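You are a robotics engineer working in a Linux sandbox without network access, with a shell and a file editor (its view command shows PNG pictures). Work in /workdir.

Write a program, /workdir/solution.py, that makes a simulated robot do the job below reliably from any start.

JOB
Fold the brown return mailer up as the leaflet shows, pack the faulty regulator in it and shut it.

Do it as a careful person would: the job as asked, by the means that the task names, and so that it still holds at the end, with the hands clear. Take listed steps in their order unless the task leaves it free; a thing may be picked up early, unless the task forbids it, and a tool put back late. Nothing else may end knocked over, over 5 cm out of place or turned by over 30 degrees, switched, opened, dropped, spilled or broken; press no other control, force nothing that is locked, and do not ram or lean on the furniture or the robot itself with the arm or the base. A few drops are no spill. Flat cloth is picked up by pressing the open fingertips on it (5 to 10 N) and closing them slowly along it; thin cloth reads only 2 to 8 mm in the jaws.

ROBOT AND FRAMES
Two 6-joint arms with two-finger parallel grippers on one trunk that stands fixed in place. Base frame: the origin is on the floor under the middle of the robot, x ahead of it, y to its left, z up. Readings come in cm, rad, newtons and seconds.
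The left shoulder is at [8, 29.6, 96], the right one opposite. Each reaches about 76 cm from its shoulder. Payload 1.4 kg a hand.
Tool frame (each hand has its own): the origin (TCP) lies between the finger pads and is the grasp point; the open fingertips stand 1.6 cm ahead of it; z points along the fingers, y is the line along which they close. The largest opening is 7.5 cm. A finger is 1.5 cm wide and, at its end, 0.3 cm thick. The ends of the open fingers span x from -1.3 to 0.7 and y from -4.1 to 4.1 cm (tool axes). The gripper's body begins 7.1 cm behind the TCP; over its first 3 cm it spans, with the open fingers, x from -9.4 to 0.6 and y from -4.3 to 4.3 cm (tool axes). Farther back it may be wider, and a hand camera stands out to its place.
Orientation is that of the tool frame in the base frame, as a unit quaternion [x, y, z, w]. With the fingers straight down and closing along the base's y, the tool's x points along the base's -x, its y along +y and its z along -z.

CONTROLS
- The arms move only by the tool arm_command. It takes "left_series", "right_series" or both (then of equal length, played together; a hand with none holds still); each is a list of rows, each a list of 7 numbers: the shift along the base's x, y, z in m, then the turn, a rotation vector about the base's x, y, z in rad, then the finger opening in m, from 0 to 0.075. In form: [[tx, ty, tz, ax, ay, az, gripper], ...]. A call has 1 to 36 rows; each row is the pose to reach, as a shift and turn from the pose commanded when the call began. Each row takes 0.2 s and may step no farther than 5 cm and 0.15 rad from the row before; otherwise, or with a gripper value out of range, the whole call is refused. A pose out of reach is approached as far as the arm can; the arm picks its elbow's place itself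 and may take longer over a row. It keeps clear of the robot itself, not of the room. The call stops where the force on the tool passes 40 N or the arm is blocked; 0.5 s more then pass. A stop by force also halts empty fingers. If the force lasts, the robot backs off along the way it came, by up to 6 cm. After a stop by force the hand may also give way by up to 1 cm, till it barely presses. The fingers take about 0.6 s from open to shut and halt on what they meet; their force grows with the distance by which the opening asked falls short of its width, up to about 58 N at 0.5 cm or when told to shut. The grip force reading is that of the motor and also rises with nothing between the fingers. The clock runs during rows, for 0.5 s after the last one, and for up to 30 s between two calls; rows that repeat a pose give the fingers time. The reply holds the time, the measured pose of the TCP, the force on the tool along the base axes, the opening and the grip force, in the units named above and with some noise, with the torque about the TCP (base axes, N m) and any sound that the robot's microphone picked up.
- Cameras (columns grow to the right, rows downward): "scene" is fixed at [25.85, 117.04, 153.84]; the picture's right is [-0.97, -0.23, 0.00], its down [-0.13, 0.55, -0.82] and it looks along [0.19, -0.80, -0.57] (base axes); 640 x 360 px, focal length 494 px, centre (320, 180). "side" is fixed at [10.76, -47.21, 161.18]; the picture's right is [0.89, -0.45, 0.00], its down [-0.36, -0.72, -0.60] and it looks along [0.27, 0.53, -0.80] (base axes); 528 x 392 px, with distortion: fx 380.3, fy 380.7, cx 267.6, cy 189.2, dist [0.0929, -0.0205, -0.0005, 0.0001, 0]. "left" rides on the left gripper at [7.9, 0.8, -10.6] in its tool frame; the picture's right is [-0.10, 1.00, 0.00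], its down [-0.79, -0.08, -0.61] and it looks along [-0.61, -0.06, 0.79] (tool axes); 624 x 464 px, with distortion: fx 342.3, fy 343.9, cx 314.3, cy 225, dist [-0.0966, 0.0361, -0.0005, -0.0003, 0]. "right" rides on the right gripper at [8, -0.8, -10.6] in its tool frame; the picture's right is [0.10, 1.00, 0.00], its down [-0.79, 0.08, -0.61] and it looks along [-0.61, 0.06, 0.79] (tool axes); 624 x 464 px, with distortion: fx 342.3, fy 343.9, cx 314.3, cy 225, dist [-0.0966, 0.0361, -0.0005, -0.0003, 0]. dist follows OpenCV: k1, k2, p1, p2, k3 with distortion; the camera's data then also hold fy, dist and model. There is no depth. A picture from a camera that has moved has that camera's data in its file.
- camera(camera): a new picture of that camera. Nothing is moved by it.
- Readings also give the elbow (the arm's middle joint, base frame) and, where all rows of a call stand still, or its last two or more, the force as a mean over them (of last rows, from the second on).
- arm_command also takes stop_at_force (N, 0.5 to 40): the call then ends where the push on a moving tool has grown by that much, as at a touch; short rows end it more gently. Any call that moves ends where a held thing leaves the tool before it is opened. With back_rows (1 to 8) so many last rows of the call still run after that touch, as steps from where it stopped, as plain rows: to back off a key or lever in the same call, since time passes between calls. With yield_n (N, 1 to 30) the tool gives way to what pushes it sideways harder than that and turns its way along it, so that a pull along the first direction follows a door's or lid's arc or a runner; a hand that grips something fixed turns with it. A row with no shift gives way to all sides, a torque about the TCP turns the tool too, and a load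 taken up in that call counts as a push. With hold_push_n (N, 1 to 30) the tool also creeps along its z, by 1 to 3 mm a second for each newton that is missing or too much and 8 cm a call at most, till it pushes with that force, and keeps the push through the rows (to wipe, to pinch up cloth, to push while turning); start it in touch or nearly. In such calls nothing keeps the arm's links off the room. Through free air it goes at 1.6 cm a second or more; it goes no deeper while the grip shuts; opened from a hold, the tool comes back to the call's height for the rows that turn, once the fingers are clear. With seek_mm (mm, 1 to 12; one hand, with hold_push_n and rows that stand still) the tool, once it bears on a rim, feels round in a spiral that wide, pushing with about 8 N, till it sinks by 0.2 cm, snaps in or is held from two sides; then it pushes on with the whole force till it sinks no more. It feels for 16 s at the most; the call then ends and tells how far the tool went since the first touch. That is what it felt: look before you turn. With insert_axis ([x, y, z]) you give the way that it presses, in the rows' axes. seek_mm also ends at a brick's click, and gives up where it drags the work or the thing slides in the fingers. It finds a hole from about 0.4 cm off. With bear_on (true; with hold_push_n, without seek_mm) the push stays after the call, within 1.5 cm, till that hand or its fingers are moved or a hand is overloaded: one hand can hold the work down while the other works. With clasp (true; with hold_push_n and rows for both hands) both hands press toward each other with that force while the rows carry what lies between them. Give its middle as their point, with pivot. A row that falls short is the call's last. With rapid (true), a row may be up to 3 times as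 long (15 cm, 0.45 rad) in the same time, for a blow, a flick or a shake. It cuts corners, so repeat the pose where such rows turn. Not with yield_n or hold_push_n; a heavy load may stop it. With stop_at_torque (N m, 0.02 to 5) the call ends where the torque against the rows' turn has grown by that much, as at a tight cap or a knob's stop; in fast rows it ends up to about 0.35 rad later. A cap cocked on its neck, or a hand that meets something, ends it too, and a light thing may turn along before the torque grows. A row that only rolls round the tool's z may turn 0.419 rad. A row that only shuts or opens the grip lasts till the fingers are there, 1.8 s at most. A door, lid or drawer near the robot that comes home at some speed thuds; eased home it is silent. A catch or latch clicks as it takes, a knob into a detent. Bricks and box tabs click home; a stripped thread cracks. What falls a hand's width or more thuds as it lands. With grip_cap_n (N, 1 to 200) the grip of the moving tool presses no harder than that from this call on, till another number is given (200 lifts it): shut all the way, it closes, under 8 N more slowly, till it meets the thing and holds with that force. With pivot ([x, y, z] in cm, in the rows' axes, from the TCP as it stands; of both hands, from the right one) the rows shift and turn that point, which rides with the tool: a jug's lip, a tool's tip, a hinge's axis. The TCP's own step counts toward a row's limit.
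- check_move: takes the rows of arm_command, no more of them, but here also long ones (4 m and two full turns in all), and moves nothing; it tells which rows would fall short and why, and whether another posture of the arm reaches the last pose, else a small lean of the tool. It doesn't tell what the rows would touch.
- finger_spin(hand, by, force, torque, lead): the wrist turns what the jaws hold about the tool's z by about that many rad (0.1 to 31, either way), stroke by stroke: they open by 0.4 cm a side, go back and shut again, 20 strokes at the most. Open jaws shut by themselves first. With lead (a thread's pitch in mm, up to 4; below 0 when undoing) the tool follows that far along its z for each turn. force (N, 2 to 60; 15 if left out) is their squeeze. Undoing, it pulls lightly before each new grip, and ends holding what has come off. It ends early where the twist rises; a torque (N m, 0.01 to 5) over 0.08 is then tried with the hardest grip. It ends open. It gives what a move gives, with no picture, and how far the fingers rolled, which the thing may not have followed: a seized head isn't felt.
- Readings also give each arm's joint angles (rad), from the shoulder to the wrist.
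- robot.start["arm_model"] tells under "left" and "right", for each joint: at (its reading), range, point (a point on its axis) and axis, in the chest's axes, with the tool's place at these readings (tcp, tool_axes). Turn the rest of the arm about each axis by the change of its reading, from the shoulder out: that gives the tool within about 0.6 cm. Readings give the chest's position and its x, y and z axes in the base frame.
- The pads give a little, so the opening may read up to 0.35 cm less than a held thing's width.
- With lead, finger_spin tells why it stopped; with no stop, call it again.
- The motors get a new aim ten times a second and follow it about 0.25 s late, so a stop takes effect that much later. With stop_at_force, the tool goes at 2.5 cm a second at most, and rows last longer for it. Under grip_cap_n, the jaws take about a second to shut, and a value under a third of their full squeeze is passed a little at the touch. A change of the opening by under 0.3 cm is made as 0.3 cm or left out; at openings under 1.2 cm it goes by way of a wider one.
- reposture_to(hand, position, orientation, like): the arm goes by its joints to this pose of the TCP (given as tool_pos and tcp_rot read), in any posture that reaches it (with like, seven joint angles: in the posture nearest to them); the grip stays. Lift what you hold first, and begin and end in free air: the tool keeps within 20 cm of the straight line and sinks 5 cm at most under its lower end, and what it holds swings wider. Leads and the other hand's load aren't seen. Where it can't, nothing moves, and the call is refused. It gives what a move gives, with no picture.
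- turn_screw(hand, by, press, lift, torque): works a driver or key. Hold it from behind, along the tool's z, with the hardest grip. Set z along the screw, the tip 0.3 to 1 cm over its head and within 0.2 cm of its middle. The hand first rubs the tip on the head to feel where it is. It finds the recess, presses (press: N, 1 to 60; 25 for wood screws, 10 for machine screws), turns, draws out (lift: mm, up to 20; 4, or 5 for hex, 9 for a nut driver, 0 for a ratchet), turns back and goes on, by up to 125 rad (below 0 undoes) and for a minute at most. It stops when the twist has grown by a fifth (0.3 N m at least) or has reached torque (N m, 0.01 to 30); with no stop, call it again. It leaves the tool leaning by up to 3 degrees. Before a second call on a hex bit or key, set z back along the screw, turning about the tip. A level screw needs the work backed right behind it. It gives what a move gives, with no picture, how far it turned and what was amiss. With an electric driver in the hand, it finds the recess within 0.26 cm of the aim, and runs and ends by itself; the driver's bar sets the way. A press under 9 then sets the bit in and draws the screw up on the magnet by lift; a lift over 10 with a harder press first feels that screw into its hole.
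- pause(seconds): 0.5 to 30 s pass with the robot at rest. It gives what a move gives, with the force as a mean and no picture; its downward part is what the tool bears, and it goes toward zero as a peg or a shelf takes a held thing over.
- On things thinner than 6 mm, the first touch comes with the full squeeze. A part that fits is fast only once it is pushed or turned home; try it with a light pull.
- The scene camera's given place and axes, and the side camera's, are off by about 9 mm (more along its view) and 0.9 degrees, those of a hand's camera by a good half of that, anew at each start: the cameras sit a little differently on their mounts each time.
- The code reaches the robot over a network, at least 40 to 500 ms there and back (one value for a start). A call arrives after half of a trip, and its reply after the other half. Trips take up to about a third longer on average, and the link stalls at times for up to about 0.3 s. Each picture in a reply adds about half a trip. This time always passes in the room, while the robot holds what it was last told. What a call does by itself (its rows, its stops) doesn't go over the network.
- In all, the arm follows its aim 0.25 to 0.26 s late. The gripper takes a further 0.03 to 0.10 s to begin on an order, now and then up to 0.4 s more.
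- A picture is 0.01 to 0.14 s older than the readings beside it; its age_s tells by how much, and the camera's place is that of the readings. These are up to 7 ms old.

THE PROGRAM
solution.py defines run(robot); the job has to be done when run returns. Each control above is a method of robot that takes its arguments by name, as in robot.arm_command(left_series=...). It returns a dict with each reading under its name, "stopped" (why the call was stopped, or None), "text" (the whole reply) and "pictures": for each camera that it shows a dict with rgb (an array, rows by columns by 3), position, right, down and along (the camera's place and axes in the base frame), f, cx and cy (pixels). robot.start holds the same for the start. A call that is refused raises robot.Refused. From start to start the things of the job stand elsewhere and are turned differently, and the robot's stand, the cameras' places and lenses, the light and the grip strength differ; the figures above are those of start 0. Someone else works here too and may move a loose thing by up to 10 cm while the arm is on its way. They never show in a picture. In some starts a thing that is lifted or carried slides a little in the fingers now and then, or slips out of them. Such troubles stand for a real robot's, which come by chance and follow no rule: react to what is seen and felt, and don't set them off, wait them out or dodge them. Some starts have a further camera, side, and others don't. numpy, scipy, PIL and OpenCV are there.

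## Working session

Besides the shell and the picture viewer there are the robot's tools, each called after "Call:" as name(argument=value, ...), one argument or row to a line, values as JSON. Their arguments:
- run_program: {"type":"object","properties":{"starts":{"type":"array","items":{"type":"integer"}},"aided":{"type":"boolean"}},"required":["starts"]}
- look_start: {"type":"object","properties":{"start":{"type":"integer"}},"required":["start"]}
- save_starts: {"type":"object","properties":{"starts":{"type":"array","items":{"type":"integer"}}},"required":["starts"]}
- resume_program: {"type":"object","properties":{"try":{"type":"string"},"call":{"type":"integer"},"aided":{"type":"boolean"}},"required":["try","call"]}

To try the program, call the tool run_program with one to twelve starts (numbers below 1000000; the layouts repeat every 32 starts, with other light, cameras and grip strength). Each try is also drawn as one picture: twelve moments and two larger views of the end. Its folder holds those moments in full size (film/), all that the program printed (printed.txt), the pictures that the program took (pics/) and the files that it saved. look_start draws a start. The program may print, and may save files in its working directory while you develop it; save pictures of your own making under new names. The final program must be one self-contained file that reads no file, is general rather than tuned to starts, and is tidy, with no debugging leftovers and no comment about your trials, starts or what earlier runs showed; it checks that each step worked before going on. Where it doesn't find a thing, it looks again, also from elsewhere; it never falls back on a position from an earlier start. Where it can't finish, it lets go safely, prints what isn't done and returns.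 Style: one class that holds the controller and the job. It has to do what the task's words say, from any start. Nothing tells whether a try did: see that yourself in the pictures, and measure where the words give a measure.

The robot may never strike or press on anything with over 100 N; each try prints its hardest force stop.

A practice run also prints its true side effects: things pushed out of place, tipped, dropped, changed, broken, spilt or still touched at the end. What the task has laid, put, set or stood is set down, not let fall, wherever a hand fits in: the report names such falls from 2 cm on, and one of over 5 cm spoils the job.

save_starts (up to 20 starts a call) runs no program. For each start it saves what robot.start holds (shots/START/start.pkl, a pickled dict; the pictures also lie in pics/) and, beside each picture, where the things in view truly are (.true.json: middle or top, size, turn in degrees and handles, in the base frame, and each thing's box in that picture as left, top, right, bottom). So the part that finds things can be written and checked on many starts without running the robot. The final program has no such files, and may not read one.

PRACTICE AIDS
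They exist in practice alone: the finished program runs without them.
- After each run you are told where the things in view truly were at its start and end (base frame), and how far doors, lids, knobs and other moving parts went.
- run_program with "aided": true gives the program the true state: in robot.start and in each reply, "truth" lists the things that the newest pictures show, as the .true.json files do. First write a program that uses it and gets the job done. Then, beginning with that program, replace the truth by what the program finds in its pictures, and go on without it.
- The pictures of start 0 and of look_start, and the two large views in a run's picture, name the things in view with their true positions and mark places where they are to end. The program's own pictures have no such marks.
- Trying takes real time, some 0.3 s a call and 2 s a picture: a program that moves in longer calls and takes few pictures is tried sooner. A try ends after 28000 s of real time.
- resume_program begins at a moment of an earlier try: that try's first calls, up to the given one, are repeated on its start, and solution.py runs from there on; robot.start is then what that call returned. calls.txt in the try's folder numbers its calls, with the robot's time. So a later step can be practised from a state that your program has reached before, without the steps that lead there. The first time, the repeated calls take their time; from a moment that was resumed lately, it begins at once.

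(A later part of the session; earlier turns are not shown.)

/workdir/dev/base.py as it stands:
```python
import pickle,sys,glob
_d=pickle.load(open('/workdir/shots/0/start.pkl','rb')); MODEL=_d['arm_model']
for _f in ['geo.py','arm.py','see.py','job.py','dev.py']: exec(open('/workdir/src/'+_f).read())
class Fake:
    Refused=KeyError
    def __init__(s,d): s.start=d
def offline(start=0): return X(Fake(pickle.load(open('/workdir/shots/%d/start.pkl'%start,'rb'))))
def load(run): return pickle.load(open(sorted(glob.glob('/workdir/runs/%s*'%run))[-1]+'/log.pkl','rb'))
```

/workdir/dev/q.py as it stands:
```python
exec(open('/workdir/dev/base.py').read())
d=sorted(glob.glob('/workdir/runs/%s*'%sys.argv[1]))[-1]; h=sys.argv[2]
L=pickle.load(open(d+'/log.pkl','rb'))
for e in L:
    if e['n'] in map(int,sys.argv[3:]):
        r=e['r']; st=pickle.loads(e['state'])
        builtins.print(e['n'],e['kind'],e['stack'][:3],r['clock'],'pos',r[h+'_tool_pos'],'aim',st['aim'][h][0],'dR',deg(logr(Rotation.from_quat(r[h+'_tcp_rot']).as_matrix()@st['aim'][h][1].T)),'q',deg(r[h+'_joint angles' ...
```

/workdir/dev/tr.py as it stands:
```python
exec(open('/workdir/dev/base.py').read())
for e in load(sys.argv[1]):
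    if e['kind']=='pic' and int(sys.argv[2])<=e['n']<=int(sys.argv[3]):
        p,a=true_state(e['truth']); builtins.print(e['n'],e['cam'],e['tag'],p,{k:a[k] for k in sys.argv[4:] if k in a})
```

```bash
cd /workdir && sed -n 430,660p src/job.py
```

```text
            steps += [(a, 4.45, lean) for a, lean in ((148, 33), (138, 39), (125, 45), (110, 52), (95, 55), (80, 55))]
            way = [self.behind_back_wall(*step) for step in steps]
            return [shifted(way[0], 0, 5, 1), *way, Pose(vec(-3, 14, 6), down(0, 15, -55))]
        self.push_back_wall(poses, -4, 7, 25, back=89, lid=0, tuck=self.angle('tuck'), backearL=-30, backearR=-30)

    def front_grip(self, hand, a, pitch, reach=2.0, opening=0.0, press=0.0):
        """The front wall between the fingers, the hand leaning to its own side."""
        s = -1 if hand == 'left' else 1
        R, t = self.panel('front', front=a)
        turn = R @ self.panel('front', front=90)[0].T @ down(90 + s * 90, pitch)
        return Pose(R @ (s * 3.5, -5.645 - reach, 0) + t, turn, opening, push=-press * UP)

    def check_pinch(self, hand):
        print('   pinch', self.reply[hand + '_width'])  # DEV
        if not 0.08 < self.reply[hand + '_width'] < 1.2:
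            raise Hitch('the fingers did not take the card')

    def carried(self, pose, goal):
        """The poses by which a hand that holds the mailer so lifts it to another stand."""
        change = change_of(self.x[STAND], goal)
        change[:2] = change[:2] @ rotv(self.x[5] * UP)[:2, :2]
        lifted = [self.placed([shifted(pose, 0, 0, 0.8)], share * change)[0] for share in np.linspace(0, 1, 14)]
        return [shifted(pose, 0, 0, -TABLE) for pose in lifted + self.placed([pose], change)]

    def hold_tuck(self, hand):
        """Pinch the top of the upright lid, and take the mailer back to its first stand if it has strayed."""
        goal = self.first_stand()

        def poses():
            way = [self.flap_grip('L', 'tuck', (2, 24), 15, self.angle('tuck'), out, opening)
                   for out, opening in ((8, 5), (4, 5), (0, 5), (0, 0), (0, 0), (0, 0))]
            return way + (self.carried(way[-1], goal) if self.off(goal) > 3.5 else [])
        way = self.approach(hand, poses, 'floor', True)
        self.move(hand, *way[:5], step=1.5)
        self.check_pinch(hand)
        if way[5:]:
            self.expect(STAND, goal, (0.7, 0.7, rad(3)))
            self.move(hand, *way[5:], step=1.5, turn=0.08, carrying=True)

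    def tipped(self, holder, pivot, axis, angle):
        """The holder's command that tips the mailer about this line on the table."""
        (p, R), turn = self.aim[holder], rotv(rad(angle) * rotv(self.x[5] * UP) @ axis)
        return self.at(*pivot) + turn @ (p - self.at(*pivot)) + 0.6 * UP, turn @ R, None

    def raise_front_wall(self):
        """Tip the mailer back by its lid, slide one finger under the front wall, pinch that and turn it past upright."""
        holder, hand = HANDS

        def pose(a, reach=2.3, opening=0.0, press=0.0):
            return self.front_grip('left', a, 32, reach, opening, press)

        def poses():
            pinch = pose(40)
            low = pinch._replace(place=vec(-3.5, -7.4, 1.0), opening=6.5, point=finger(-1, 6.5))
            way = [shifted(low, 0, -5.7, 4), shifted(low, 0, -5.2, 0.2), low]
            way += [Pose(low.place + (pinch.place - low.place) * k, low.turn, 6.5 * (1 - k), finger(-1, 6.5 * (1 - k))) for k in np.linspace(0.2, 1, 5)]
            way += [pinch] * 3 + [pose(a, press=7) for a in np.linspace(45, 101, 9)]
            return way + [pose(a) for a in (90, 75, 60)] + [pose(60, opening=3.5)] * 3 + [pose(60, 9, 3.5)]
        self.hold_tuck(holder)
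        outside, under, *way = self.approach(hand, poses, 'front', True)
        held = *self.aim[holder], None
        self.go({holder: [self.tipped(holder, (0, 5.8, 0), (-1, 0, 0), 32 + self.attempt)], hand: [outside]}, step=1)
        self.move(hand, under, step=1)
        self.peek(hand)  # DEV
        self.move(holder, held, step=1)
        self.release(holder)
        self.move(hand, *way[:-16], step=1.5)
        self.check_pinch(hand)
        self.park(holder)
        self.move(hand, *way[-16:-7], step=1.5, carrying=True)
        self.wait(12)
        self.peek(hand)  # DEV
        self.move(hand, *way[-7:], step=1.5)
        self.loosen(crease('back'), rad(5))
        self.look(hand, front=57)

    def hold_front(self, hand, pitch=25):
        """Pinch the front wall, set it upright and press the mailer on the table at its second stand."""
        if self.holder == hand:
            return
        self.release(other_hand(hand))
        self.park(other_hand(hand))
        goal, within = self.second_stand(), 1.2 if self.attempt else 2.4

        def poses():
            rest, wide = max(self.angle('front'), 62), np.interp(self.angle('front'), [45, 58, 85], [5.2, 4, 3.2])
            way = [self.front_grip(hand, rest, pitch, *grip) for grip in ((10, wide), (6, wide), (2, wide), (2, 0), (2, 0), (2, 0))]
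            way += [self.front_grip(hand, a, pitch, press=press) for a, press in zip(np.linspace(rest, 91, 5), np.linspace(4, 14, 5))]
            if self.off(goal) < within:
                return way
            moved = self.carried(self.front_grip(hand, 91, pitch), goal)
            return way[:-2] + moved + [moved[-1]._replace(push=way[-1].push)]
        way = self.approach(hand, poses, 'front' if self.off(goal) < within else 'floor', True)
        self.move(hand, *way[:5], step=1.5)
        self.check_pinch(hand)
        self.holder = hand
        if self.off(goal) >= within:
            self.expect(STAND, goal, (0.7, 0.7, rad(3)))
        self.expect(crease('front'), rad(91), rad(2))
        self.move(hand, *way[5:], step=1.5, turn=0.08, carrying=True)
        self.overview(other_hand(hand))

    # ---- ears and side walls

    def fold_ear(self, wall, side):
        hand, s, name = WORKER[side], SIDE[side], wall + 'ear' + side

        def pose(a, behind=0.0):
            R, t = self.panel(name, **{name: a})
            if wall == 'front':
                turn = down(90, 20, s * np.interp(a, [30, 120], [40, 30]))
            else:
                turn = down(90 - s * np.interp(a, [0, 90], [0, 25]), np.interp(a, [-30, 20, 110, 145], [5, 5, 3, 15]), s * 54)
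            offset = ((BLADE - TIP) @ turn.T @ R[:, 2]).max() + CARD / 2 + behind
            return Pose(R @ (s * 12.7, -7.7 if wall == 'front' else 7.7, -offset) + t, turn, push=2 * R[:, 2])

        def poses():
            rest = self.angle(name)
            begin, end = pose(rest, 1.5), pose(70)
            if wall == 'back' and rest < 20:
                begin = pose(rest)._replace(place=self.on_panel(name, (s * 14.1, 7.7, 0)) + (-1.5 * s, 2, 0))
                rest = max(rest, 0)
            way = map(pose, np.linspace(rest, 152 + 3 * self.attempt, 14))
            return [backed_off(begin, 4), begin, *way, pose(115), pose(90), end, backed_off(end, 6)]
        self.hold_front(other_hand(hand))
        way = self.approach(hand, poses, name)
        self.move(hand, *way[:-4], step=1.5 / (1 + self.attempt))
        self.wait(8)
        self.peek(hand)  # DEV
        self.move(hand, *way[-4:])
        self.look(hand, **{name: 90}, **({'back': self.angle('back')} if wall == 'back' else {}))

    def square_back_wall(self, side):
        """Nudge the back wall upright, with one finger behind the lid's wing; any farther, and the side wall would catch on that."""
        hand, s = WORKER[side], SIDE[side]

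        def pose(a, behind=0.0):
            place = self.on_panel('wing' + side, (s * 8.8, 16, -CARD / 2 - behind), back=a)
            return Pose(place, down(90 + s * 90, 60), 6.0, finger(-s, 6.0))

        def poses():
            begin, end = pose(self.angle('back'), 2), pose(88, 2)
            return [backed_off(begin, 8), begin, pose(self.angle('back')), pose(91.5), end, backed_off(end, 8)]
        way = self.approach(hand, poses, 'back')
        self.move(hand, *way[:-2], step=1.5)
        self.wait(5)
        self.move(hand, *way[-2:], step=2)
        self.expect(crease('back'), rad(90), rad(2))

    def lock_side(self, side):
        """A side wall holds once both its tabs have clicked into the floor."""
        if self.clicks < 2:
            self.roll_in(side)
        if self.clicks:
            self.press_ridge(side)
        if self.clicks >= 2 - self.attempt // 2:
            self.fixed += [name + side for name in ('outer', 'top', 'inner', 'frontear', 'backear')]

    def roll_in(self, side):
        """Get under a side, raise it, roll its inner wall over the ears and stroke that down till the tabs click."""
        hand, holder, s = WORKER[side], other_hand(WORKER[side]), SIDE[side]
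        outer, top, inner = (name + side for name in ('outer', 'top', 'inner'))

        def pose(a, bend, opening=0.0, force=3.0, behind=0.0, reach=3.0):
            R, t = self.panel(inner, **{outer: a, top: max(bend - 20, 0) / 2, inner: bend - max(bend - 20, 0) / 2})
            place = R @ (s * (15.305 + reach), -1.3, -CARD / 2 - behind) + t
            lean = np.interp(a + bend, [50, 110, 180, 225], [48, 22, 18, 0])
            return Pose(np.maximum(place, (-99, -99, 1.2)), down(90, 24, s * lean), opening, finger(s, opening), force * R[:, 2])

        def behind_outer(a, behind=0.0):
            place = self.on_panel(outer, (s * 12.8, -1.3, -CARD / 2 - behind), **{outer: a})
            return Pose(np.maximum(place, (-99, -99, 1.2)), down(90, 24, s * 45), 6.0, finger(-s, 6.0))

        def astride(opening, height, force=0.0):
            return Pose(vec(s * (9.45 - opening / 2), -1.3, height), down(90, 24, 0), opening, push=-force * UP, square=True)

        def poses():
            rest, bend = self.angle(outer), max(self.angle(top) + self.angle(inner), 0)
            if bend > 70:
                way = [shifted(behind_outer(rest, 1), 2 * s, 0, 6), behind_outer(rest, 1), *map(behind_outer, np.linspace(rest, 90, 6))]
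            else:
                begin = Pose(self.on_panel(inner, (s * 22, -1.3, 0)) * (1, 1, 0) + 1.2 * UP, down(90, 24, s * 48))
                way = [shifted(begin, 0, 0, 4), begin, shifted(begin, -s * 2.7, 0, 0)]
                way = way if rest < 15 else [backed_off(pose(rest, bend, behind=2), 4)]
                way += [pose(a, bend + 7 * min(a / 15, 1), np.interp(a, [50, 90], [0, 3]), 1.5,
                             np.interp(a, [0, 30], [1.5, 0.3]), np.interp(a, [20, 60], [4, 3])) for a in np.linspace(np.clip(rest, 12, 85), 90, 15)]
            way += [pose(90, b, np.interp(b, [20, 60], [3, 4.2]), 4, 0.2, np.interp(b, [90, 135], [3, 3.8]))
                    for b in np.linspace(np.clip(bend + 10, 35, 120), 135, 11)]
            way += [astride(*step) for step in ((3.7, 2.2), (3.2, 1.5), (2.7, 1.1), (2.3, 1.1), (1.9, 1.2), (1.5, 1.3), (0.8, 1.3))]
            return way + [astride(1.5, 3), astride(0.8, 3)] + [astride(0.8, *step) for step in ((2.2, 12), (1.6, 13), (1.1, 14))]
        self.hold_front(holder, 35)
        if not self.fixed:
            self.square_back_wall(side)
        way = self.approach(hand, poses, outer)
        way, (raised, pinch, *slide) = way[:-5], way[-5:]
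        if self.angle(outer) < 15:
            held = *self.aim[holder], None
            self.go({holder: [self.tipped(holder, (-s * 9.3, 0, 0), (0, -s, 0), 9.5 + self.attempt)], hand: [way.pop(0)]}, step=1)
            self.move(hand, way.pop(0), step=1)
            self.tilt_peek()  # DEV
            self.move(holder, held, step=0.5)
        self.move(hand, *way[:-6])
        self.wait(20)
        self.peek(hand)  # DEV
        self.move(hand, *way[-6:], way[-1], way[-1])
        self.peek(hand)  # DEV
        for name in (outer, top, inner):
            self.expect(crease(name), rad(90), rad(3))
        for opening in (0.8, 0.7, 0.8, 0.7):
            if self.clicks < 2:
                self.move(hand, (*self.read(hand), 1.5), (None, None, 1.5), raised, *[(*pinch[:2], opening)] * 4)
            for command in slide:
                if self.clicks < 2:
                    self.move(hand, (*command[:2], opening), step=0.2)
                    self.peek(hand)  # DEV
        self.release(hand)
        if not self.clicks:
            self.take_stock(outer, top, inner)

    def press_ridge(self, side):
        """Press a side wall home, so that its top is flat for the lid to lie on."""
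        hand, touch = WORKER[side], Pose(vec(SIDE[side] * 8.75, 0, 5.6), down(90, 24, 0), push=-3 * UP)
        poses = [backed_off(touch, 5), backed_off(touch, 1), touch, touch, *[touch._replace(push=-(18 + 3 * self.attempt) * UP)] * 3]
        self.move(hand, *self.approach(hand, lambda: poses, 'outer' + side), step=0.6)
        self.wait(10)
        self.peek(hand)  # DEV
        self.lift_off(hand)

    # ---- packing

    def regulator_in_mailer(self):
```

```bash
cd /workdir && python3 dev/tr.py 114_start125 228 257 outerR topR innerR backearR frontearR back front 2>&1 | cut -c1-200; python3 dev/q.py 114_start125 right 243 244 245 246 247 248 249 250 251 252 253 | cut -c1-220
```

```text
229 right  [ 42.1    8.9   74.2  -87.14   0.  ] {'outerR': 0.4, 'topR': -0.0, 'innerR': -0.0, 'frontearR': 92.4, 'back': 90.1, 'front': 89.6}
232 scene peek [ 41.1  10.   75.1 -87.    6. ] {'outerR': 0.4, 'topR': -0.0, 'innerR': -0.0, 'backearR': 97.9, 'frontearR': 92.4, 'back': 89.6, 'front': 90.3}
256 right  [ 41.2    8.4   74.1  -87.71   0.  ] {'innerR': 70.4, 'backearR': 88.2, 'frontearR': 89.4, 'back': 84.3, 'front': 91.0}
243 move ['go', 'move', 'roll_in'] 601.4 pos [41.36, -1.76, 76.55] aim [40.44 -2.43 75.5 ] dR [ 1.23 -2.46 -0.42] q [ 42.  48.   0.  86.  33. 107.  34.] F [-4.0, -2.8, 14.7] M [0.32, -0.2, -0.06] False
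244 move ['go', 'move', 'roll_in'] 602.6 pos [41.47, -1.82, 76.06] aim [40.33 -2.52 74.92] dR [ 1.28 -2.7  -0.55] q [ 41.  49.   0.  86.  32. 107.  34.] F [-1.8, -1.2, 17.2] M [0.25, -0.14, -0.08] False
245 move ['go', 'move', 'roll_in'] 604.6 pos [41.58, -1.79, 77.5] aim [41.8  -1.47 78.03] dR [-0.96  1.01 -0.36] q [ 41.  48.   0.  85.  35. 107.  34.] F [2.6, 1.7, -8.3] M [0.0, -0.11, 0.01] False
246 move ['go', 'move', 'roll_in'] 607.5 pos [41.31, -1.88, 76.81] aim [40.56 -2.35 76.18] dR [ 0.82 -1.76 -0.36] q [ 41.  48.   0.  86.  34. 107.  34.] F [2.3, -0.1, 11.8] M [0.32, 0.05, -0.07] False
247 move ['go', 'move', 'roll_in'] 608.9 pos [41.26, -1.89, 76.71] aim [40.44 -2.43 75.5 ] dR [ 0.96 -2.23 -0.24] q [ 42.  48.   0.  86.  33. 107.  34.] F [0.0, -0.2, 19.5] M [0.42, 0.01, -0.12] False
248 move ['go', 'move', 'roll_in'] 610.1 pos [41.25, -2.03, 76.49] aim [40.33 -2.52 74.92] dR [ 0.87 -2.23 -0.3 ] q [ 41.  48.   0.  86.  33. 107.  34.] F [-5.0, -4.6, 27.7] M [0.63, -0.31, -0.14] False
249 move ['go', 'move', 'roll_in'] 612.1 pos [41.34, -1.91, 77.61] aim [41.8  -1.47 78.03] dR [-1.33  1.33 -0.32] q [ 41.  47.   0.  85.  36. 107.  34.] F [4.7, 4.0, -8.2] M [-0.09, 0.08, -0.02] False
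250 move ['go', 'move', 'roll_in'] 615.1 pos [41.2, -1.96, 76.79] aim [40.56 -2.35 76.18] dR [ 1.04 -1.52 -0.34] q [ 41.  48.   0.  86.  34. 106.  34.] F [-5.4, -5.1, 11.3] M [0.39, -0.39, -0.05] False
251 move ['go', 'move', 'roll_in'] 616.5 pos [41.13, -1.96, 76.69] aim [40.44 -2.43 75.5 ] dR [ 1.18 -1.75 -0.35] q [ 41.  48.   0.  87.  33. 106.  34.] F [-1.4, -1.8, 22.4] M [0.41, 0.05, -0.1] False
252 move ['go', 'move', 'roll_in'] 617.7 pos [41.12, -2.09, 76.42] aim [40.33 -2.52 74.92] dR [ 0.62 -1.79 -0.36] q [ 41.  48.   0.  86.  34. 107.  34.] F [-5.0, -4.5, 27.3] M [0.75, -0.25, -0.14] False
253 move ['go', 'move', 'release'] 620.3 pos [38.57, -1.4, 83.72] aim [38.42 -1.41 83.92] dR [-0.27  0.23  0.17] q [ 44.  39.   0.  85.  46. 107.  37.] F [1.2, 1.0, -3.0] M [0.04, -0.03, 0.04] False
```

```bash
cd /workdir && sed -n 228,290p runs/114_start125/calls.txt | cut -c1-220; ls runs/114_start125/pics | sed -n '1,400p' | awk -F_ '$1>=228 && $1<=290' | grep png | tr '\n' ' '; cat dev/mont.py
```

```text
228 552.8 s pause
229 552.9 s camera
230 555.4 s arm_command
231 556.6 s arm_command
232 556.7 s camera
233 558.1 s arm_command
234 564.6 s arm_command
235 585.2 s pause
236 587.4 s arm_command
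237 589.4 s arm_command
238 592.4 s arm_command
239 593.8 s arm_command
240 595.0 s arm_command
241 597.0 s arm_command
242 600.0 s arm_command
243 601.4 s arm_command
244 602.6 s arm_command
245 604.6 s arm_command
246 607.5 s arm_command
247 608.9 s arm_command
248 610.1 s arm_command
249 612.1 s arm_command
250 615.1 s arm_command
251 616.5 s arm_command
252 617.7 s arm_command
253 620.3 s arm_command
254 622.0 s arm_command
255 623.2 s pause
256 623.3 s camera
257 632.7 s arm_command
258 633.9 s pause
259 634.0 s camera
260 637.0 s arm_command
261 642.6 s pause
262 644.8 s arm_command
263 648.5 s arm_command
264 649.6 s pause
265 649.8 s camera
266 657.1 s arm_command
267 677.7 s pause
268 679.9 s arm_command
269 681.9 s arm_command
270 684.9 s arm_command
271 686.3 s arm_command
272 687.5 s arm_command
273 689.5 s arm_command
274 692.5 s arm_command
275 694.3 s arm_command
276 695.5 s arm_command
277 697.5 s arm_command
278 700.5 s arm_command
279 701.9 s arm_command
280 703.1 s arm_command
281 705.1 s arm_command
282 708.1 s arm_command
283 710.0 s arm_command
284 711.2 s arm_command
285 713.8 s arm_command
286 715.9 s arm_command
287 717.0 s pause
288 717.1 s camera
289 725.6 s arm_command
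290 728.0 s arm_command
229_left.png 232_left.png 238_left.png 241_left.png 247_left.png 250_right.png 254_left.png 260_right.png 263_right.png 269_right.png 273_scene.png import sys,glob,os,pickle
from PIL import Image, ImageDraw
# usage: mont.py run cols width n1 n2 a-b ...   (call numbers of pictures; none = all)
run=sys.argv[1]; cols=int(sys.argv[2]); W=int(sys.argv[3])
d=sorted(glob.glob(f'/workdir/runs/{run}*'))[-1]
L=[e for e in pickle.load(open(d+'/log.pkl','rb')) if e['kind']=='pic']
if len(sys.argv)>4:
    want=[]
    for a in sys.argv[4:]:
        if '-' in a: lo,hi=map(int,a.split('-')); want+=range(lo,hi+1)
        else: want.append(int(a))
    L=[e for e in L if e['n'] in want]
Hh=int(W*464/624)
im=Image.new('RGB',(W*cols,Hh*((len(L)+cols-1)//cols)))
for i,e in enumerate(L):
    a=Image.fromarray(e['pic']['rgb']); k=min(W/a.width,Hh/a.height); a=a.resize((int(a.width*k),int(a.height*k)),Image.LANCZOS)
    ImageDraw.Draw(a).text((4,4),'%d %s %s'%(e['n'],e['cam'],e['tag']),fill='yellow',stroke_width=1,stroke_fill='black'); im.paste(a,(i%cols*W,i//cols*Hh))
im.save('/workdir/dev/m.png'); print(len(L),im.size)
```

```bash
cd /workdir && python3 dev/mont.py 114_start125 3 520 229 232 256 259 296 300; python3 dev/q.py 114_start125 right 233 234 235 236 237 238 239 240 241 242 | cut -c1-220; python3 dev/tr.py 114_start125 255 400 outerR topR innerR backearR frontearR back front 2>&1 | cut -c1-200
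```

```text
6 (1560, 772)
233 move ['go', 'move', 'roll_in'] 558.1 pos [42.52, -11.77, 74.65] aim [ 42.4  -11.48  74.91] dR [-0.85 -0.03 -0.27] q [ 10.  43.   0. 123. -18.  54.  30.] F [-0.8, -1.5, -0.4] M [0.09, -0.02, 0.0] False
234 move ['go', 'move', 'roll_in'] 564.6 pos [42.12, 0.41, 77.46] aim [41.75 -0.06 77.24] dR [ 1.08 -0.17  0.05] q [ 43.  50.   0.  81.  35. 106.  36.] F [-4.2, -2.7, 2.0] M [0.09, -0.04, -0.01] False
235 move ['wait', 'roll_in', 'lock_side'] 585.2 pos [42.13, 0.39, 77.41] aim [41.75 -0.06 77.24] dR [ 1.08 -0.17  0.05] q [ 43.  50.   0.  81.  35. 106.  36.] F [-0.5, -1.9, 3.3] M [0.16, 0.0, 0.02] False
236 move ['go', 'move', 'roll_in'] 587.4 pos [42.04, -1.06, 76.3] aim [41.78 -1.48 76.34] dR [ 0.52 -0.55  0.22] q [ 42.  49.   0.  86.  30. 107.  34.] F [4.0, 4.8, -0.6] M [-0.17, 0.05, 0.03] False
237 move ['go', 'move', 'roll_in'] 589.4 pos [41.74, -1.34, 77.49] aim [41.8  -1.47 78.03] dR [-0.3   0.35  0.03] q [ 42.  48.   0.  85.  34. 107.  34.] F [5.0, 3.7, -7.6] M [-0.1, -0.01, 0.02] False
238 move ['go', 'move', 'roll_in'] 592.4 pos [41.52, -1.57, 76.79] aim [40.56 -2.35 76.18] dR [ 1.87 -2.51 -0.15] q [ 41.  48.   0.  87.  32. 106.  34.] F [1.4, 0.8, 6.9] M [0.06, -0.05, -0.04] False
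239 move ['go', 'move', 'roll_in'] 593.8 pos [41.53, -1.62, 76.27] aim [40.44 -2.43 75.5 ] dR [ 1.91 -2.53 -0.3 ] q [ 41.  48.   0.  87.  32. 106.  34.] F [1.2, 1.2, 8.2] M [0.02, -0.1, -0.01] False
240 move ['go', 'move', 'roll_in'] 595.0 pos [41.5, -1.61, 75.67] aim [40.33 -2.52 74.92] dR [ 2.18 -2.88 -0.29] q [ 41.  49.   0.  87.  30. 106.  34.] F [0.0, 0.6, 8.5] M [0.0, -0.08, 0.03] False
241 move ['go', 'move', 'roll_in'] 597.0 pos [41.66, -1.61, 77.48] aim [41.8  -1.47 78.03] dR [-0.52  0.79 -0.15] q [ 41.  48.   0.  85.  35. 106.  34.] F [5.2, 3.2, -7.2] M [-0.1, 0.04, -0.02] False
242 move ['go', 'move', 'roll_in'] 600.0 pos [41.41, -1.79, 76.91] aim [40.56 -2.35 76.18] dR [ 1.17 -1.85 -0.3 ] q [ 41.  48.   0.  86.  33. 106.  34.] F [-2.4, -2.3, 11.6] M [0.25, -0.14, -0.09] False
256 right  [ 41.2    8.4   74.1  -87.71   0.  ] {'innerR': 70.4, 'backearR': 88.2, 'frontearR': 89.4, 'back': 84.3, 'front': 91.0}
259 right  [ 41.2    8.4   74.1  -87.71   0.  ] {'topR': 40.0, 'innerR': 70.3, 'backearR': 88.2, 'frontearR': 89.4, 'back': 84.3, 'front': 91.0}
265 right  [ 41.2    8.4   74.1  -87.71   0.  ] {'outerR': 52.0, 'topR': 39.9, 'innerR': 70.3, 'backearR': 88.2, 'frontearR': 89.4, 'back': 90.7, 'front': 91.0}
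288 right  [ 41.2    8.2   74.1  -88.28   0.  ] {'innerR': 70.9, 'backearR': 89.4, 'frontearR': 89.2, 'back': 88.0, 'front': 91.0}
292 left  [ 42.5   8.2  74.1 -89.5   0. ] {'innerR': 70.6, 'backearR': 89.4, 'frontearR': 89.2, 'back': 87.1, 'front': 57.5}
296 left  [ 42.5   8.2  74.1 -89.5   0. ] {'topR': 39.8, 'innerR': 70.6, 'frontearR': 89.2, 'back': 87.1, 'front': 57.5}
300 right  [ 42.5   8.2  74.1 -89.5   0. ] {'outerR': 51.9, 'topR': 39.8, 'innerR': 70.6, 'backearR': 89.4, 'frontearR': 89.2, 'back': 87.1, 'front': 57.5}
304 left  [ 42.5   8.2  74.1 -89.5   0. ] {'outerR': 51.9, 'innerR': 70.6, 'frontearR': 89.2, 'back': 87.1, 'front': 57.5}
309 right  [ 41.9    8.8   74.1  -87.71   0.  ] {'innerR': 70.5, 'backearR': 89.4, 'frontearR': 89.2, 'back': 85.9, 'front': 89.1}
312 right  [ 41.9    8.8   74.1  -87.71   0.  ] {'topR': 39.7, 'innerR': 70.5, 'backearR': 89.4, 'frontearR': 89.2, 'back': 85.9, 'front': 89.1}
318 right  [ 41.9    8.8   74.1  -87.71   0.  ] {'outerR': 51.8, 'topR': 39.7, 'innerR': 70.5, 'backearR': 89.4, 'frontearR': 89.2, 'back': 91.5, 'front': 89.1}
341 right  [ 41.5    8.5   74.1  -88.28   0.  ] {'innerR': 71.0, 'backearR': 89.1, 'frontearR': 89.2, 'back': 87.3, 'front': 90.1}
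345 left  [ 42.6   8.7  74.1 -90.5   0. ] {'innerR': 70.7, 'backearR': 89.1, 'frontearR': 89.2, 'back': 86.7, 'front': 57.5}
349 left  [ 42.6   8.7  74.1 -90.5   0. ] {'topR': 39.8, 'innerR': 70.7, 'frontearR': 89.2, 'back': 86.7, 'front': 57.5}
353 right  [ 42.6   8.7  74.1 -90.5   0. ] {'outerR': 51.8, 'topR': 39.8, 'innerR': 70.7, 'backearR': 89.1, 'frontearR': 89.2, 'back': 86.7, 'front': 57.5}
357 left  [ 42.6   8.7  74.1 -90.5   0. ] {'outerR': 51.8, 'innerR': 70.7, 'frontearR': 89.2, 'back': 86.7, 'front': 57.5}
362 right  [ 41.9   9.   74.1 -87.5   0. ] {'innerR': 70.6, 'backearR': 89.1, 'frontearR': 89.2, 'back': 85.3, 'front': 89.6}
365 right  [ 41.9   9.   74.1 -87.5   0. ] {'topR': 39.7, 'innerR': 70.6, 'backearR': 89.1, 'frontearR': 89.2, 'back': 85.3, 'front': 89.6}
371 right  [ 41.9   9.   74.1 -87.5   0. ] {'outerR': 51.7, 'topR': 39.7, 'innerR': 70.6, 'backearR': 89.1, 'frontearR': 89.2, 'back': 91.5, 'front': 89.6}
394 right  [ 41.5    8.5   74.1  -88.28   0.  ] {'innerR': 71.1, 'backearR': 89.2, 'frontearR': 89.2, 'back': 87.3, 'front': 90.4}
398 left  [ 42.5   8.6  74.1 -89.5   0. ] {'innerR': 70.7, 'backearR': 89.2, 'frontearR': 89.2, 'back': 86.3, 'front': 57.5}
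```

View /workdir/dev/m.png

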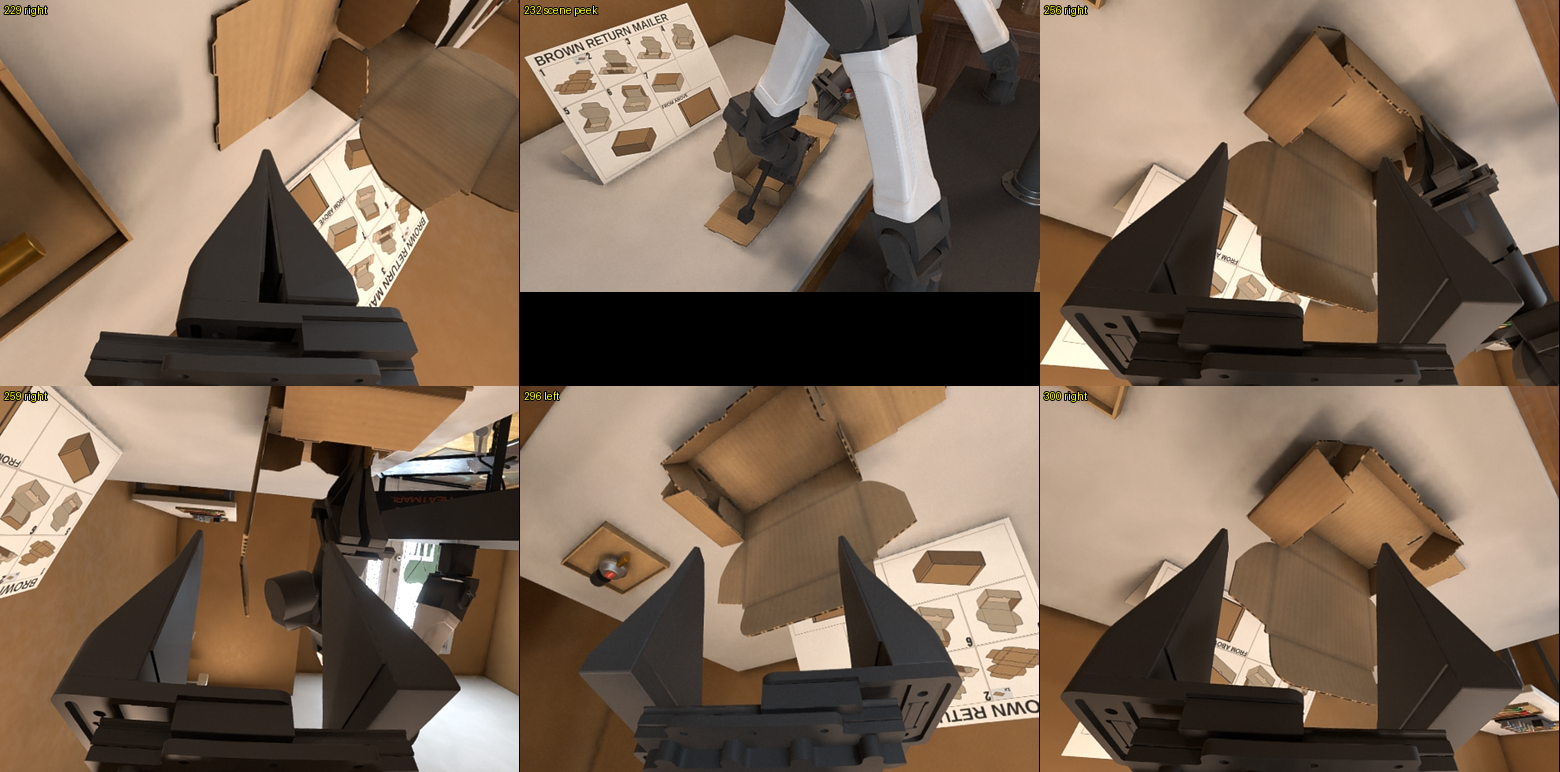

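```bash
cd /workdir && cat dev/b.py dev/full.py dev/one.py dev/quiet.py; cat src/dev.py
```

```text
"""b.py exp.py [RUN CALL]: build solution.py from src + experiment, optionally with the state of an earlier try"""
import sys,pickle,glob
d=pickle.load(open('/workdir/shots/0/start.pkl','rb'))
src='MODEL=%r\n'%d['arm_model']
if len(sys.argv)>2:
    r=sorted(glob.glob('/workdir/runs/%s*'%sys.argv[2]))[-1]
    e=[e for e in pickle.load(open(r+'/log.pkl','rb')) if e['n']==int(sys.argv[3])][0]
    src+='RESUME=%r\n'%e['state']; print(r,e['kind'],e['r']['clock'])
if len(sys.argv)>4: src+='STAGE=%s\n'%sys.argv[4]
if len(sys.argv)>5: src+='LAST=%s\n'%sys.argv[5]
src+=''.join(open('/workdir/src/'+f).read()+'\n' for f in ['geo.py','arm.py','see.py','job.py','dev.py'])+open('/workdir/dev/'+sys.argv[1]).read()
compile(src,'s','exec'); open('/workdir/solution.py','w').write(src)
def run(robot):
    c=X(robot)
    try: c.do_job()
    except SystemExit: pass
    finally: c.save()
ATTEMPTS=1
def run(robot):
    c=X(robot)
    try: c.do_job()
    except SystemExit: pass
    finally: c.save()
Dev.PEEK=False
def run(robot):
    c=X(robot)
    try: c.do_job()
    except SystemExit: pass
    finally: c.save()
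import pickle,builtins
LOG=[]
def print(*a):
    LOG.append(' '.join(map(str,a)))
    if __name__=='__main__' and 'Fake' in globals(): builtins.print(*a)
np.set_printoptions(precision=2, suppress=True, linewidth=170)
TRUE={'front wall':'front','back wall':'back','lid':'lid','tuck flap':'tuck'}
for _w,_s in (('left','L'),('right','R')):
    TRUE.update({_w+' outer wall':'outer'+_s,_w+' wall top':'top'+_s,_w+' inner wall':'inner'+_s,_w+' lid wing':'wing'+_s,_w+' front ear':'frontear'+_s,_w+' back ear':'backear'+_s})
def true_state(truth):
    ang={TRUE[t['name'][20:]]:t['now'] for t in truth or [] if 'now' in t and t['name'][20:] in TRUE}
    m=[t for t in truth or [] if t['name']=='brown return mailer']; pose=None
    if m:
        pose=np.r_[m[0]['centre'],m[0]['yaw'],m[0]['tilt']]
        if m[0]['tilt']==0:
            ys=[]
            for t in truth:
                k=TRUE.get(t['name'][20:])
                if k in('outerL','outerR','front','back') or (k in('topL','topR','innerL','innerR','lid','tuck')):
                    a=AXIS[PANEL[k]]; ys.append(wrap(deg(np.arctan2(t['axis'][1],t['axis'][0])-np.arctan2(a[1],a[0]))-pose[3]))
            if ys: pose[3]+=np.clip(np.median(ys),-.5,.5)
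    return pose,ang
class Dev:
    n=0; stage=0; last={}; truth=None; seen=(0,0,0,0); found=None; surprise=0; PEEK=True
    def start_dev(self):
        self.log=[]
        if 'RESUME' in globals():
            self.__dict__.update(pickle.loads(RESUME)); self.stage_count=0; self.truth=[]; self.stage=globals().get('STAGE',self.stage)
    def state(self): return pickle.dumps({k:v for k,v in self.__dict__.items() if k not in('log','robot','reply','arm','truth','troubles')})
    def note(self,control,args):
        self.n+=1; r=self.reply; kw={}
        if control=='camera':
            self.truth=r.get('truth'); kw=dict(cam=args['camera'],tag='',pic=r['pictures'][args['camera']],truth=self.truth)
        else:
            extra=[l for l in r['text'].split('\n') if not l.startswith(('left_','right_','clock','chest')) and 'joints allow' not in l and 'stops so far' not in l]
            if extra: print('  #%d'%self.n,[l[:110] for l in extra])
        import sys; f=sys._getframe(); st=[]
        while f: st.append(f.f_code.co_name); f=f.f_back
        self.log.append(dict(kind='pic' if kw else 'move',n=self.n,state=self.state(),stack=st[2:8],r={k:v for k,v in r.items() if k not in('pictures','arm_model')},**kw))
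    def restate(self):
        if self.log: self.log[-1]['state']=self.state()
    def save(self):
        pickle.dump(self.log,open('log.pkl','wb')); open('log.txt','w').write('\n'.join(LOG)+'\n'); builtins.print(self.stage,self.n,LOG[-1][:150])
    def changes(self,ang):
        ch={k:ang[k] for k in PANEL if k in ang and abs(ang[k]-self.last.get(k,0))>2.5}; self.last=dict(self.last,**ch)
        return ' '.join('%s %.0f'%kv for kv in ch.items())
    def peek(self,cam):
        if not self.PEEK or self.truth is None: return
        self.call('camera',camera=cam); pose,ang=true_state(self.truth); self.log[-1]['tag']='peek'
        print('#%d peek'%self.n,cam[0],'' if pose is None or not pose[4] else 'tilt %d'%pose[4],self.changes(ang),'F',rotv([0,0,-self.x[5]])@self.force(cam),'w',self.reply[cam+'_width']); self.restate()
    def tilt_peek(self):
        if self.truth is None: return
        self.call('camera',camera='scene'); pose,ang=true_state(self.truth); self.log[-1]['tag']='peek'
        print('   tipped',None if pose is None else pose[4],{TRUE[t['name'][20:]]:t['centre'][2] for t in self.truth if 'now' in t and 'inner' in t['name']}); self.restate()
    def trouble(self):
        import traceback,sys
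        print('   at #%d'%self.n,'>'.join(f.name for f in traceback.extract_tb(sys.exc_info()[2])[1:]))
    def compare(self,cam,guesses):
        pose,ang=true_state(self.truth); s=''
        if pose is not None:
            s='err(%.1f %.1f %.1f)%s '%(self.x[0]-pose[0],self.x[1]-pose[1],wrap(deg(self.x[5])-pose[3]),' t%d'%pose[4] if pose[4] else '')
        s+=self.changes(ang)+' | '+' '.join('%s%s=%.0f'%(k,'' if abs(self.angle(k)-ang.get(k,self.angle(k)))<6 else '!(%.0f)'%ang[k],self.angle(k)) for k in list(PANEL)[1:] if k in guesses or abs(self.angle(k)-ang.get(k,self.angle(k)))>6)
        print('#%d'%self.n,cam[0],'(%.1f %.1f %.0f)'%(*self.x[:2],deg(self.x[5])),s,'%d/%d %d%%%d s%.0f'%(*(self.seen+(0,0))[:4],self.surprise),'' if self.found is None else 'f%.2f'%self.found[1]); self.found=None; self.restate()
    def compare_regulator(self):
        t=[t for t in self.truth or [] if 'faulty' in t['name'] and 'centre' in t]
        print('#%d reg'%self.n,self.regulator*(1,1,57.3),np.array(self.label),t and (t[0]['centre'],t[0]['yaw'],t[0]['tilt'])); self.restate()
    def inB(self,p): return rotv([0,0,-self.x[5]])@(p-np.r_[self.x[:2],TABLE])
    def achieve(self,task,work,done=None,**creases):
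        self.stage_count=getattr(self,'stage_count',0)+1
        if self.stage_count<self.stage: return
        if self.stage_count>globals().get('LAST',99): raise SystemExit
        self.stage=self.stage_count
        Job.achieve(self,task,work,done,**creases)
class X(Dev,Job,Arm,See):
    def __init__(self,robot):
        self.start_arms(robot); self.start_estimate(); self.start_dev()
```

```bash
cd /workdir && cp -r src dev/src_c15 && python3 dev/b.py one.py 114_start125 208 12 12
```

```text
/workdir/runs/114_start125 pic 500.6
```

Call:
resume_program(
  try="114_start125",
  call=208,
  aided=true,
)

```text
start 125: the program ran to its end; ended at 641 s after 67 calls; force stops 0; side effects: none; picture: runs/115_start125/film.png
truly, at the start (base frame, cm): brown return mailer middle [39.6, 9.9, 74.1], turned -59.0 degrees; faulty regulator middle [42.8, -28.1, 76.0], turned -89.0 degrees; brown return mailer inside top [39.9, 10.1, 74.3], turned -59.0 degrees; brown return mailer front wall middle [32.5, 5.6, 74.1], turned to 0.0 degrees (shut 90.0, open 0.0); brown return mailer left front ear middle [26.6, 15.4, 74.1], turned to -0.0 degrees (shut 90.0, open 0.0); brown return mailer left outer wall middle [33.4, 20.1, 74.1], turned to -0.0 degrees (shut 90.0, open 0.0); brown return mailer left wall top middle [31.8, 22.7, 74.1], turned to 0.0 degrees (shut 90.0, open 0.0); regulator tray middle [42.8, -27.7, 74.7], turned -89.0 degrees; brown return mailer left inner wall middle [30.3, 25.2, 74.1], turned to 0.0 degrees (shut 90.0, open 0.0); brown return mailer right front ear middle [38.5, -4.2, 74.1], turned to -0.0 degrees (shut 90.0, open 0.0); brown return mailer left back ear middle [40.6, 23.9, 74.1], turned to 0.0 degrees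 (shut 90.0, open 0.0); brown return mailer back wall middle [46.7, 14.2, 74.1], turned to -0.0 degrees (shut 90.0, open 0.0); brown return mailer right outer wall middle [45.8, -0.4, 74.1], turned to -0.0 degrees (shut 90.0, open 0.0); brown return mailer right inner wall middle [48.9, -5.5, 74.1], turned to 0.0 degrees (shut 90.0, open 0.0); brown return mailer right wall top middle [47.3, -3.0, 74.1], turned to 0.0 degrees (shut 90.0, open 0.0); brown return mailer right back ear middle [52.5, 4.3, 74.1], turned to 0.0 degrees (shut 90.0, open 0.0)
truly, at the end (base frame, cm): brown return mailer middle [44.6, 8.6, 74.1], turned -90.0 degrees; faulty regulator middle [42.8, -28.1, 76.0], turned -89.0 degrees; brown return mailer inside top [45.0, 8.6, 74.3], turned -90.0 degrees; regulator tray middle [42.8, -27.7, 74.7], turned -89.0 degrees; brown return mailer left inner wall middle [44.5, 26.5, 74.2], turned to -0.0 degrees (shut 90.0, open 0.0); brown return mailer left wall top middle [44.5, 23.6, 74.2], turned to 0.0 degrees (shut 90.0, open 0.0); brown return mailer left front ear middle [39.6, 17.3, 77.6], turned to 97.2 degrees (shut 90.0, open 0.0); brown return mailer left lid wing middle [51.0, 18.8, 85.0], turned to 0.1 degrees (shut 90.0, open 0.0); brown return mailer left outer wall middle [44.5, 20.6, 74.2], turned to 0.7 degrees (shut 90.0, open 0.0); brown return mailer left back ear middle [47.9, 17.7, 76.8], turned to 88.4 degrees (shut 90.0, open 0.0); brown return mailer front wall middle [37.6, 8.6, 76.4], turned to 57.7 degrees (shut 90.0, open 0.0); brown return mailer tuck flap middle [51.1, 8.7, 92.6], turned to 15.4 degrees (shut 90.0, open 0.0)
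truly, parts that move: brown return mailer front wall turns from 90 (shut) to 0 (open) degrees: 0 at the start, 0 to 98.3 on the way, 57.7 at the end; brown return mailer left front ear turns from 90 (shut) to 0 (open) degrees: -0 at the start, -0 to 164 on the way, 97.2 at the end; brown return mailer left outer wall turns from 90 (shut) to 0 (open) degrees: -0 at the start, -0 to 5.7 on the way, 0.7 at the end; brown return mailer left wall top turns from 90 (shut) to 0 (open) degrees: 0 at the start, 0 to 0 on the way, 0 at the end; brown return mailer left inner wall turns from 90 (shut) to 0 (open) degrees: 0 at the start, 0 to 0 on the way, -0 at the end; brown return mailer right front ear turns from 90 (shut) to 0 (open) degrees: -0 at the start, -0 to 156 on the way, 89.2 at the end; brown return mailer left back ear turns from 90 (shut) to 0 (open) degrees: 0 at the start, -48.5 to 149.7 on the way, 88.4 at the end; brown return mailer back wall turns from 90 (shut) to 0 (open) degrees: -0 at the start, -0.1 to 151.7 on the way, 85.7 at the end
12 275 #274 l (45.1 10.9 -87) err(0.5 2.3 2.8) front 58 | front=58 innerR!(69)=86 backearR!(89)=100 918/23 88%294 s11
```

```bash
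cd /workdir && cut -c1-200 runs/115_start125/log.txt; python3 dev/mont.py 115_start125 4 400 236-256
```

```text
== 12 rolling in a side wall 208
#211 r (44.1 11.2 -84) err(0.1 2.0 2.2) front 57 | front=59 1261/31 72%243 s9 
#215 l (44.3 11.3 -84) err(0.3 2.1 2.3)  |  517/36 88%201 s6 
   pinch 0.2
#220 r (44.4 11.2 -84) err(0.4 2.1 2.8) front 91 |  591/3 87%208 s4 f0.32
#223 r (44.9 11.3 -84) err(0.9 2.2 2.8)  |  259/3 88%182 s11 
#229 r (44.8 11.4 -84) err(0.8 2.3 2.8) back 90 |  477/6 89%224 s12 
   tipped 6.0 {'innerR': 76.9}
#236 peek r  outerR 88 topR 72 innerR 70 F [ 1.08 -2.32  1.7 ] w 3.74
#238 peek r  topR 69 innerR 111 frontearR 90 backearR 90 F [-1.78  1.28  0.1 ] w 0.85
#241 peek r   F [-0.23  0.73  9.8 ] w 0.92
#243 peek r   F [ 2.85 -2.7  10.8 ] w 0.92
#245 peek r   F [ 0.85 -0.59 11.4 ] w 0.92
#248 peek r  topR 64 innerR 116 F [ 3.53 -2.86  5.  ] w 0.88
#250 peek r   F [-0.34 -0.37 13.2 ] w 0.88
#252 peek r   F [ 1.9 -2.1 17.1] w 0.92
#255 peek r  back 87 F [-0.3   4.05  5.  ] w 0.88
#257 peek r   F [-0.08  2.22 12.9 ] w 0.88
#259 peek r   F [ 4.39 -5.36 20.9 ] w 0.88
#262 peek r   F [ 3.44 -3.76 10.3 ] w 0.85
#264 peek r   F [ 0.57 -1.36 20.9 ] w 0.85
#266 peek r   F [ 2.92 -4.01 26.7 ] w 0.85
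#270 r (44.3 11.1 -85) err(0.7 2.5 2.5) innerR 70 | outerR=53 topR=28 innerR!(70)=86 backearR!(89)=100 479/9 77%229 s1 f0.36
   not yet rolling in a side wall [53, 28, 86]
Not done: rolling in a side wall, and all that comes after it.
#274 l (45.1 10.9 -87) err(0.5 2.3 2.8) front 58 | front=58 innerR!(69)=86 backearR!(89)=100 918/23 88%294 s11 
9 (1600, 891)
```

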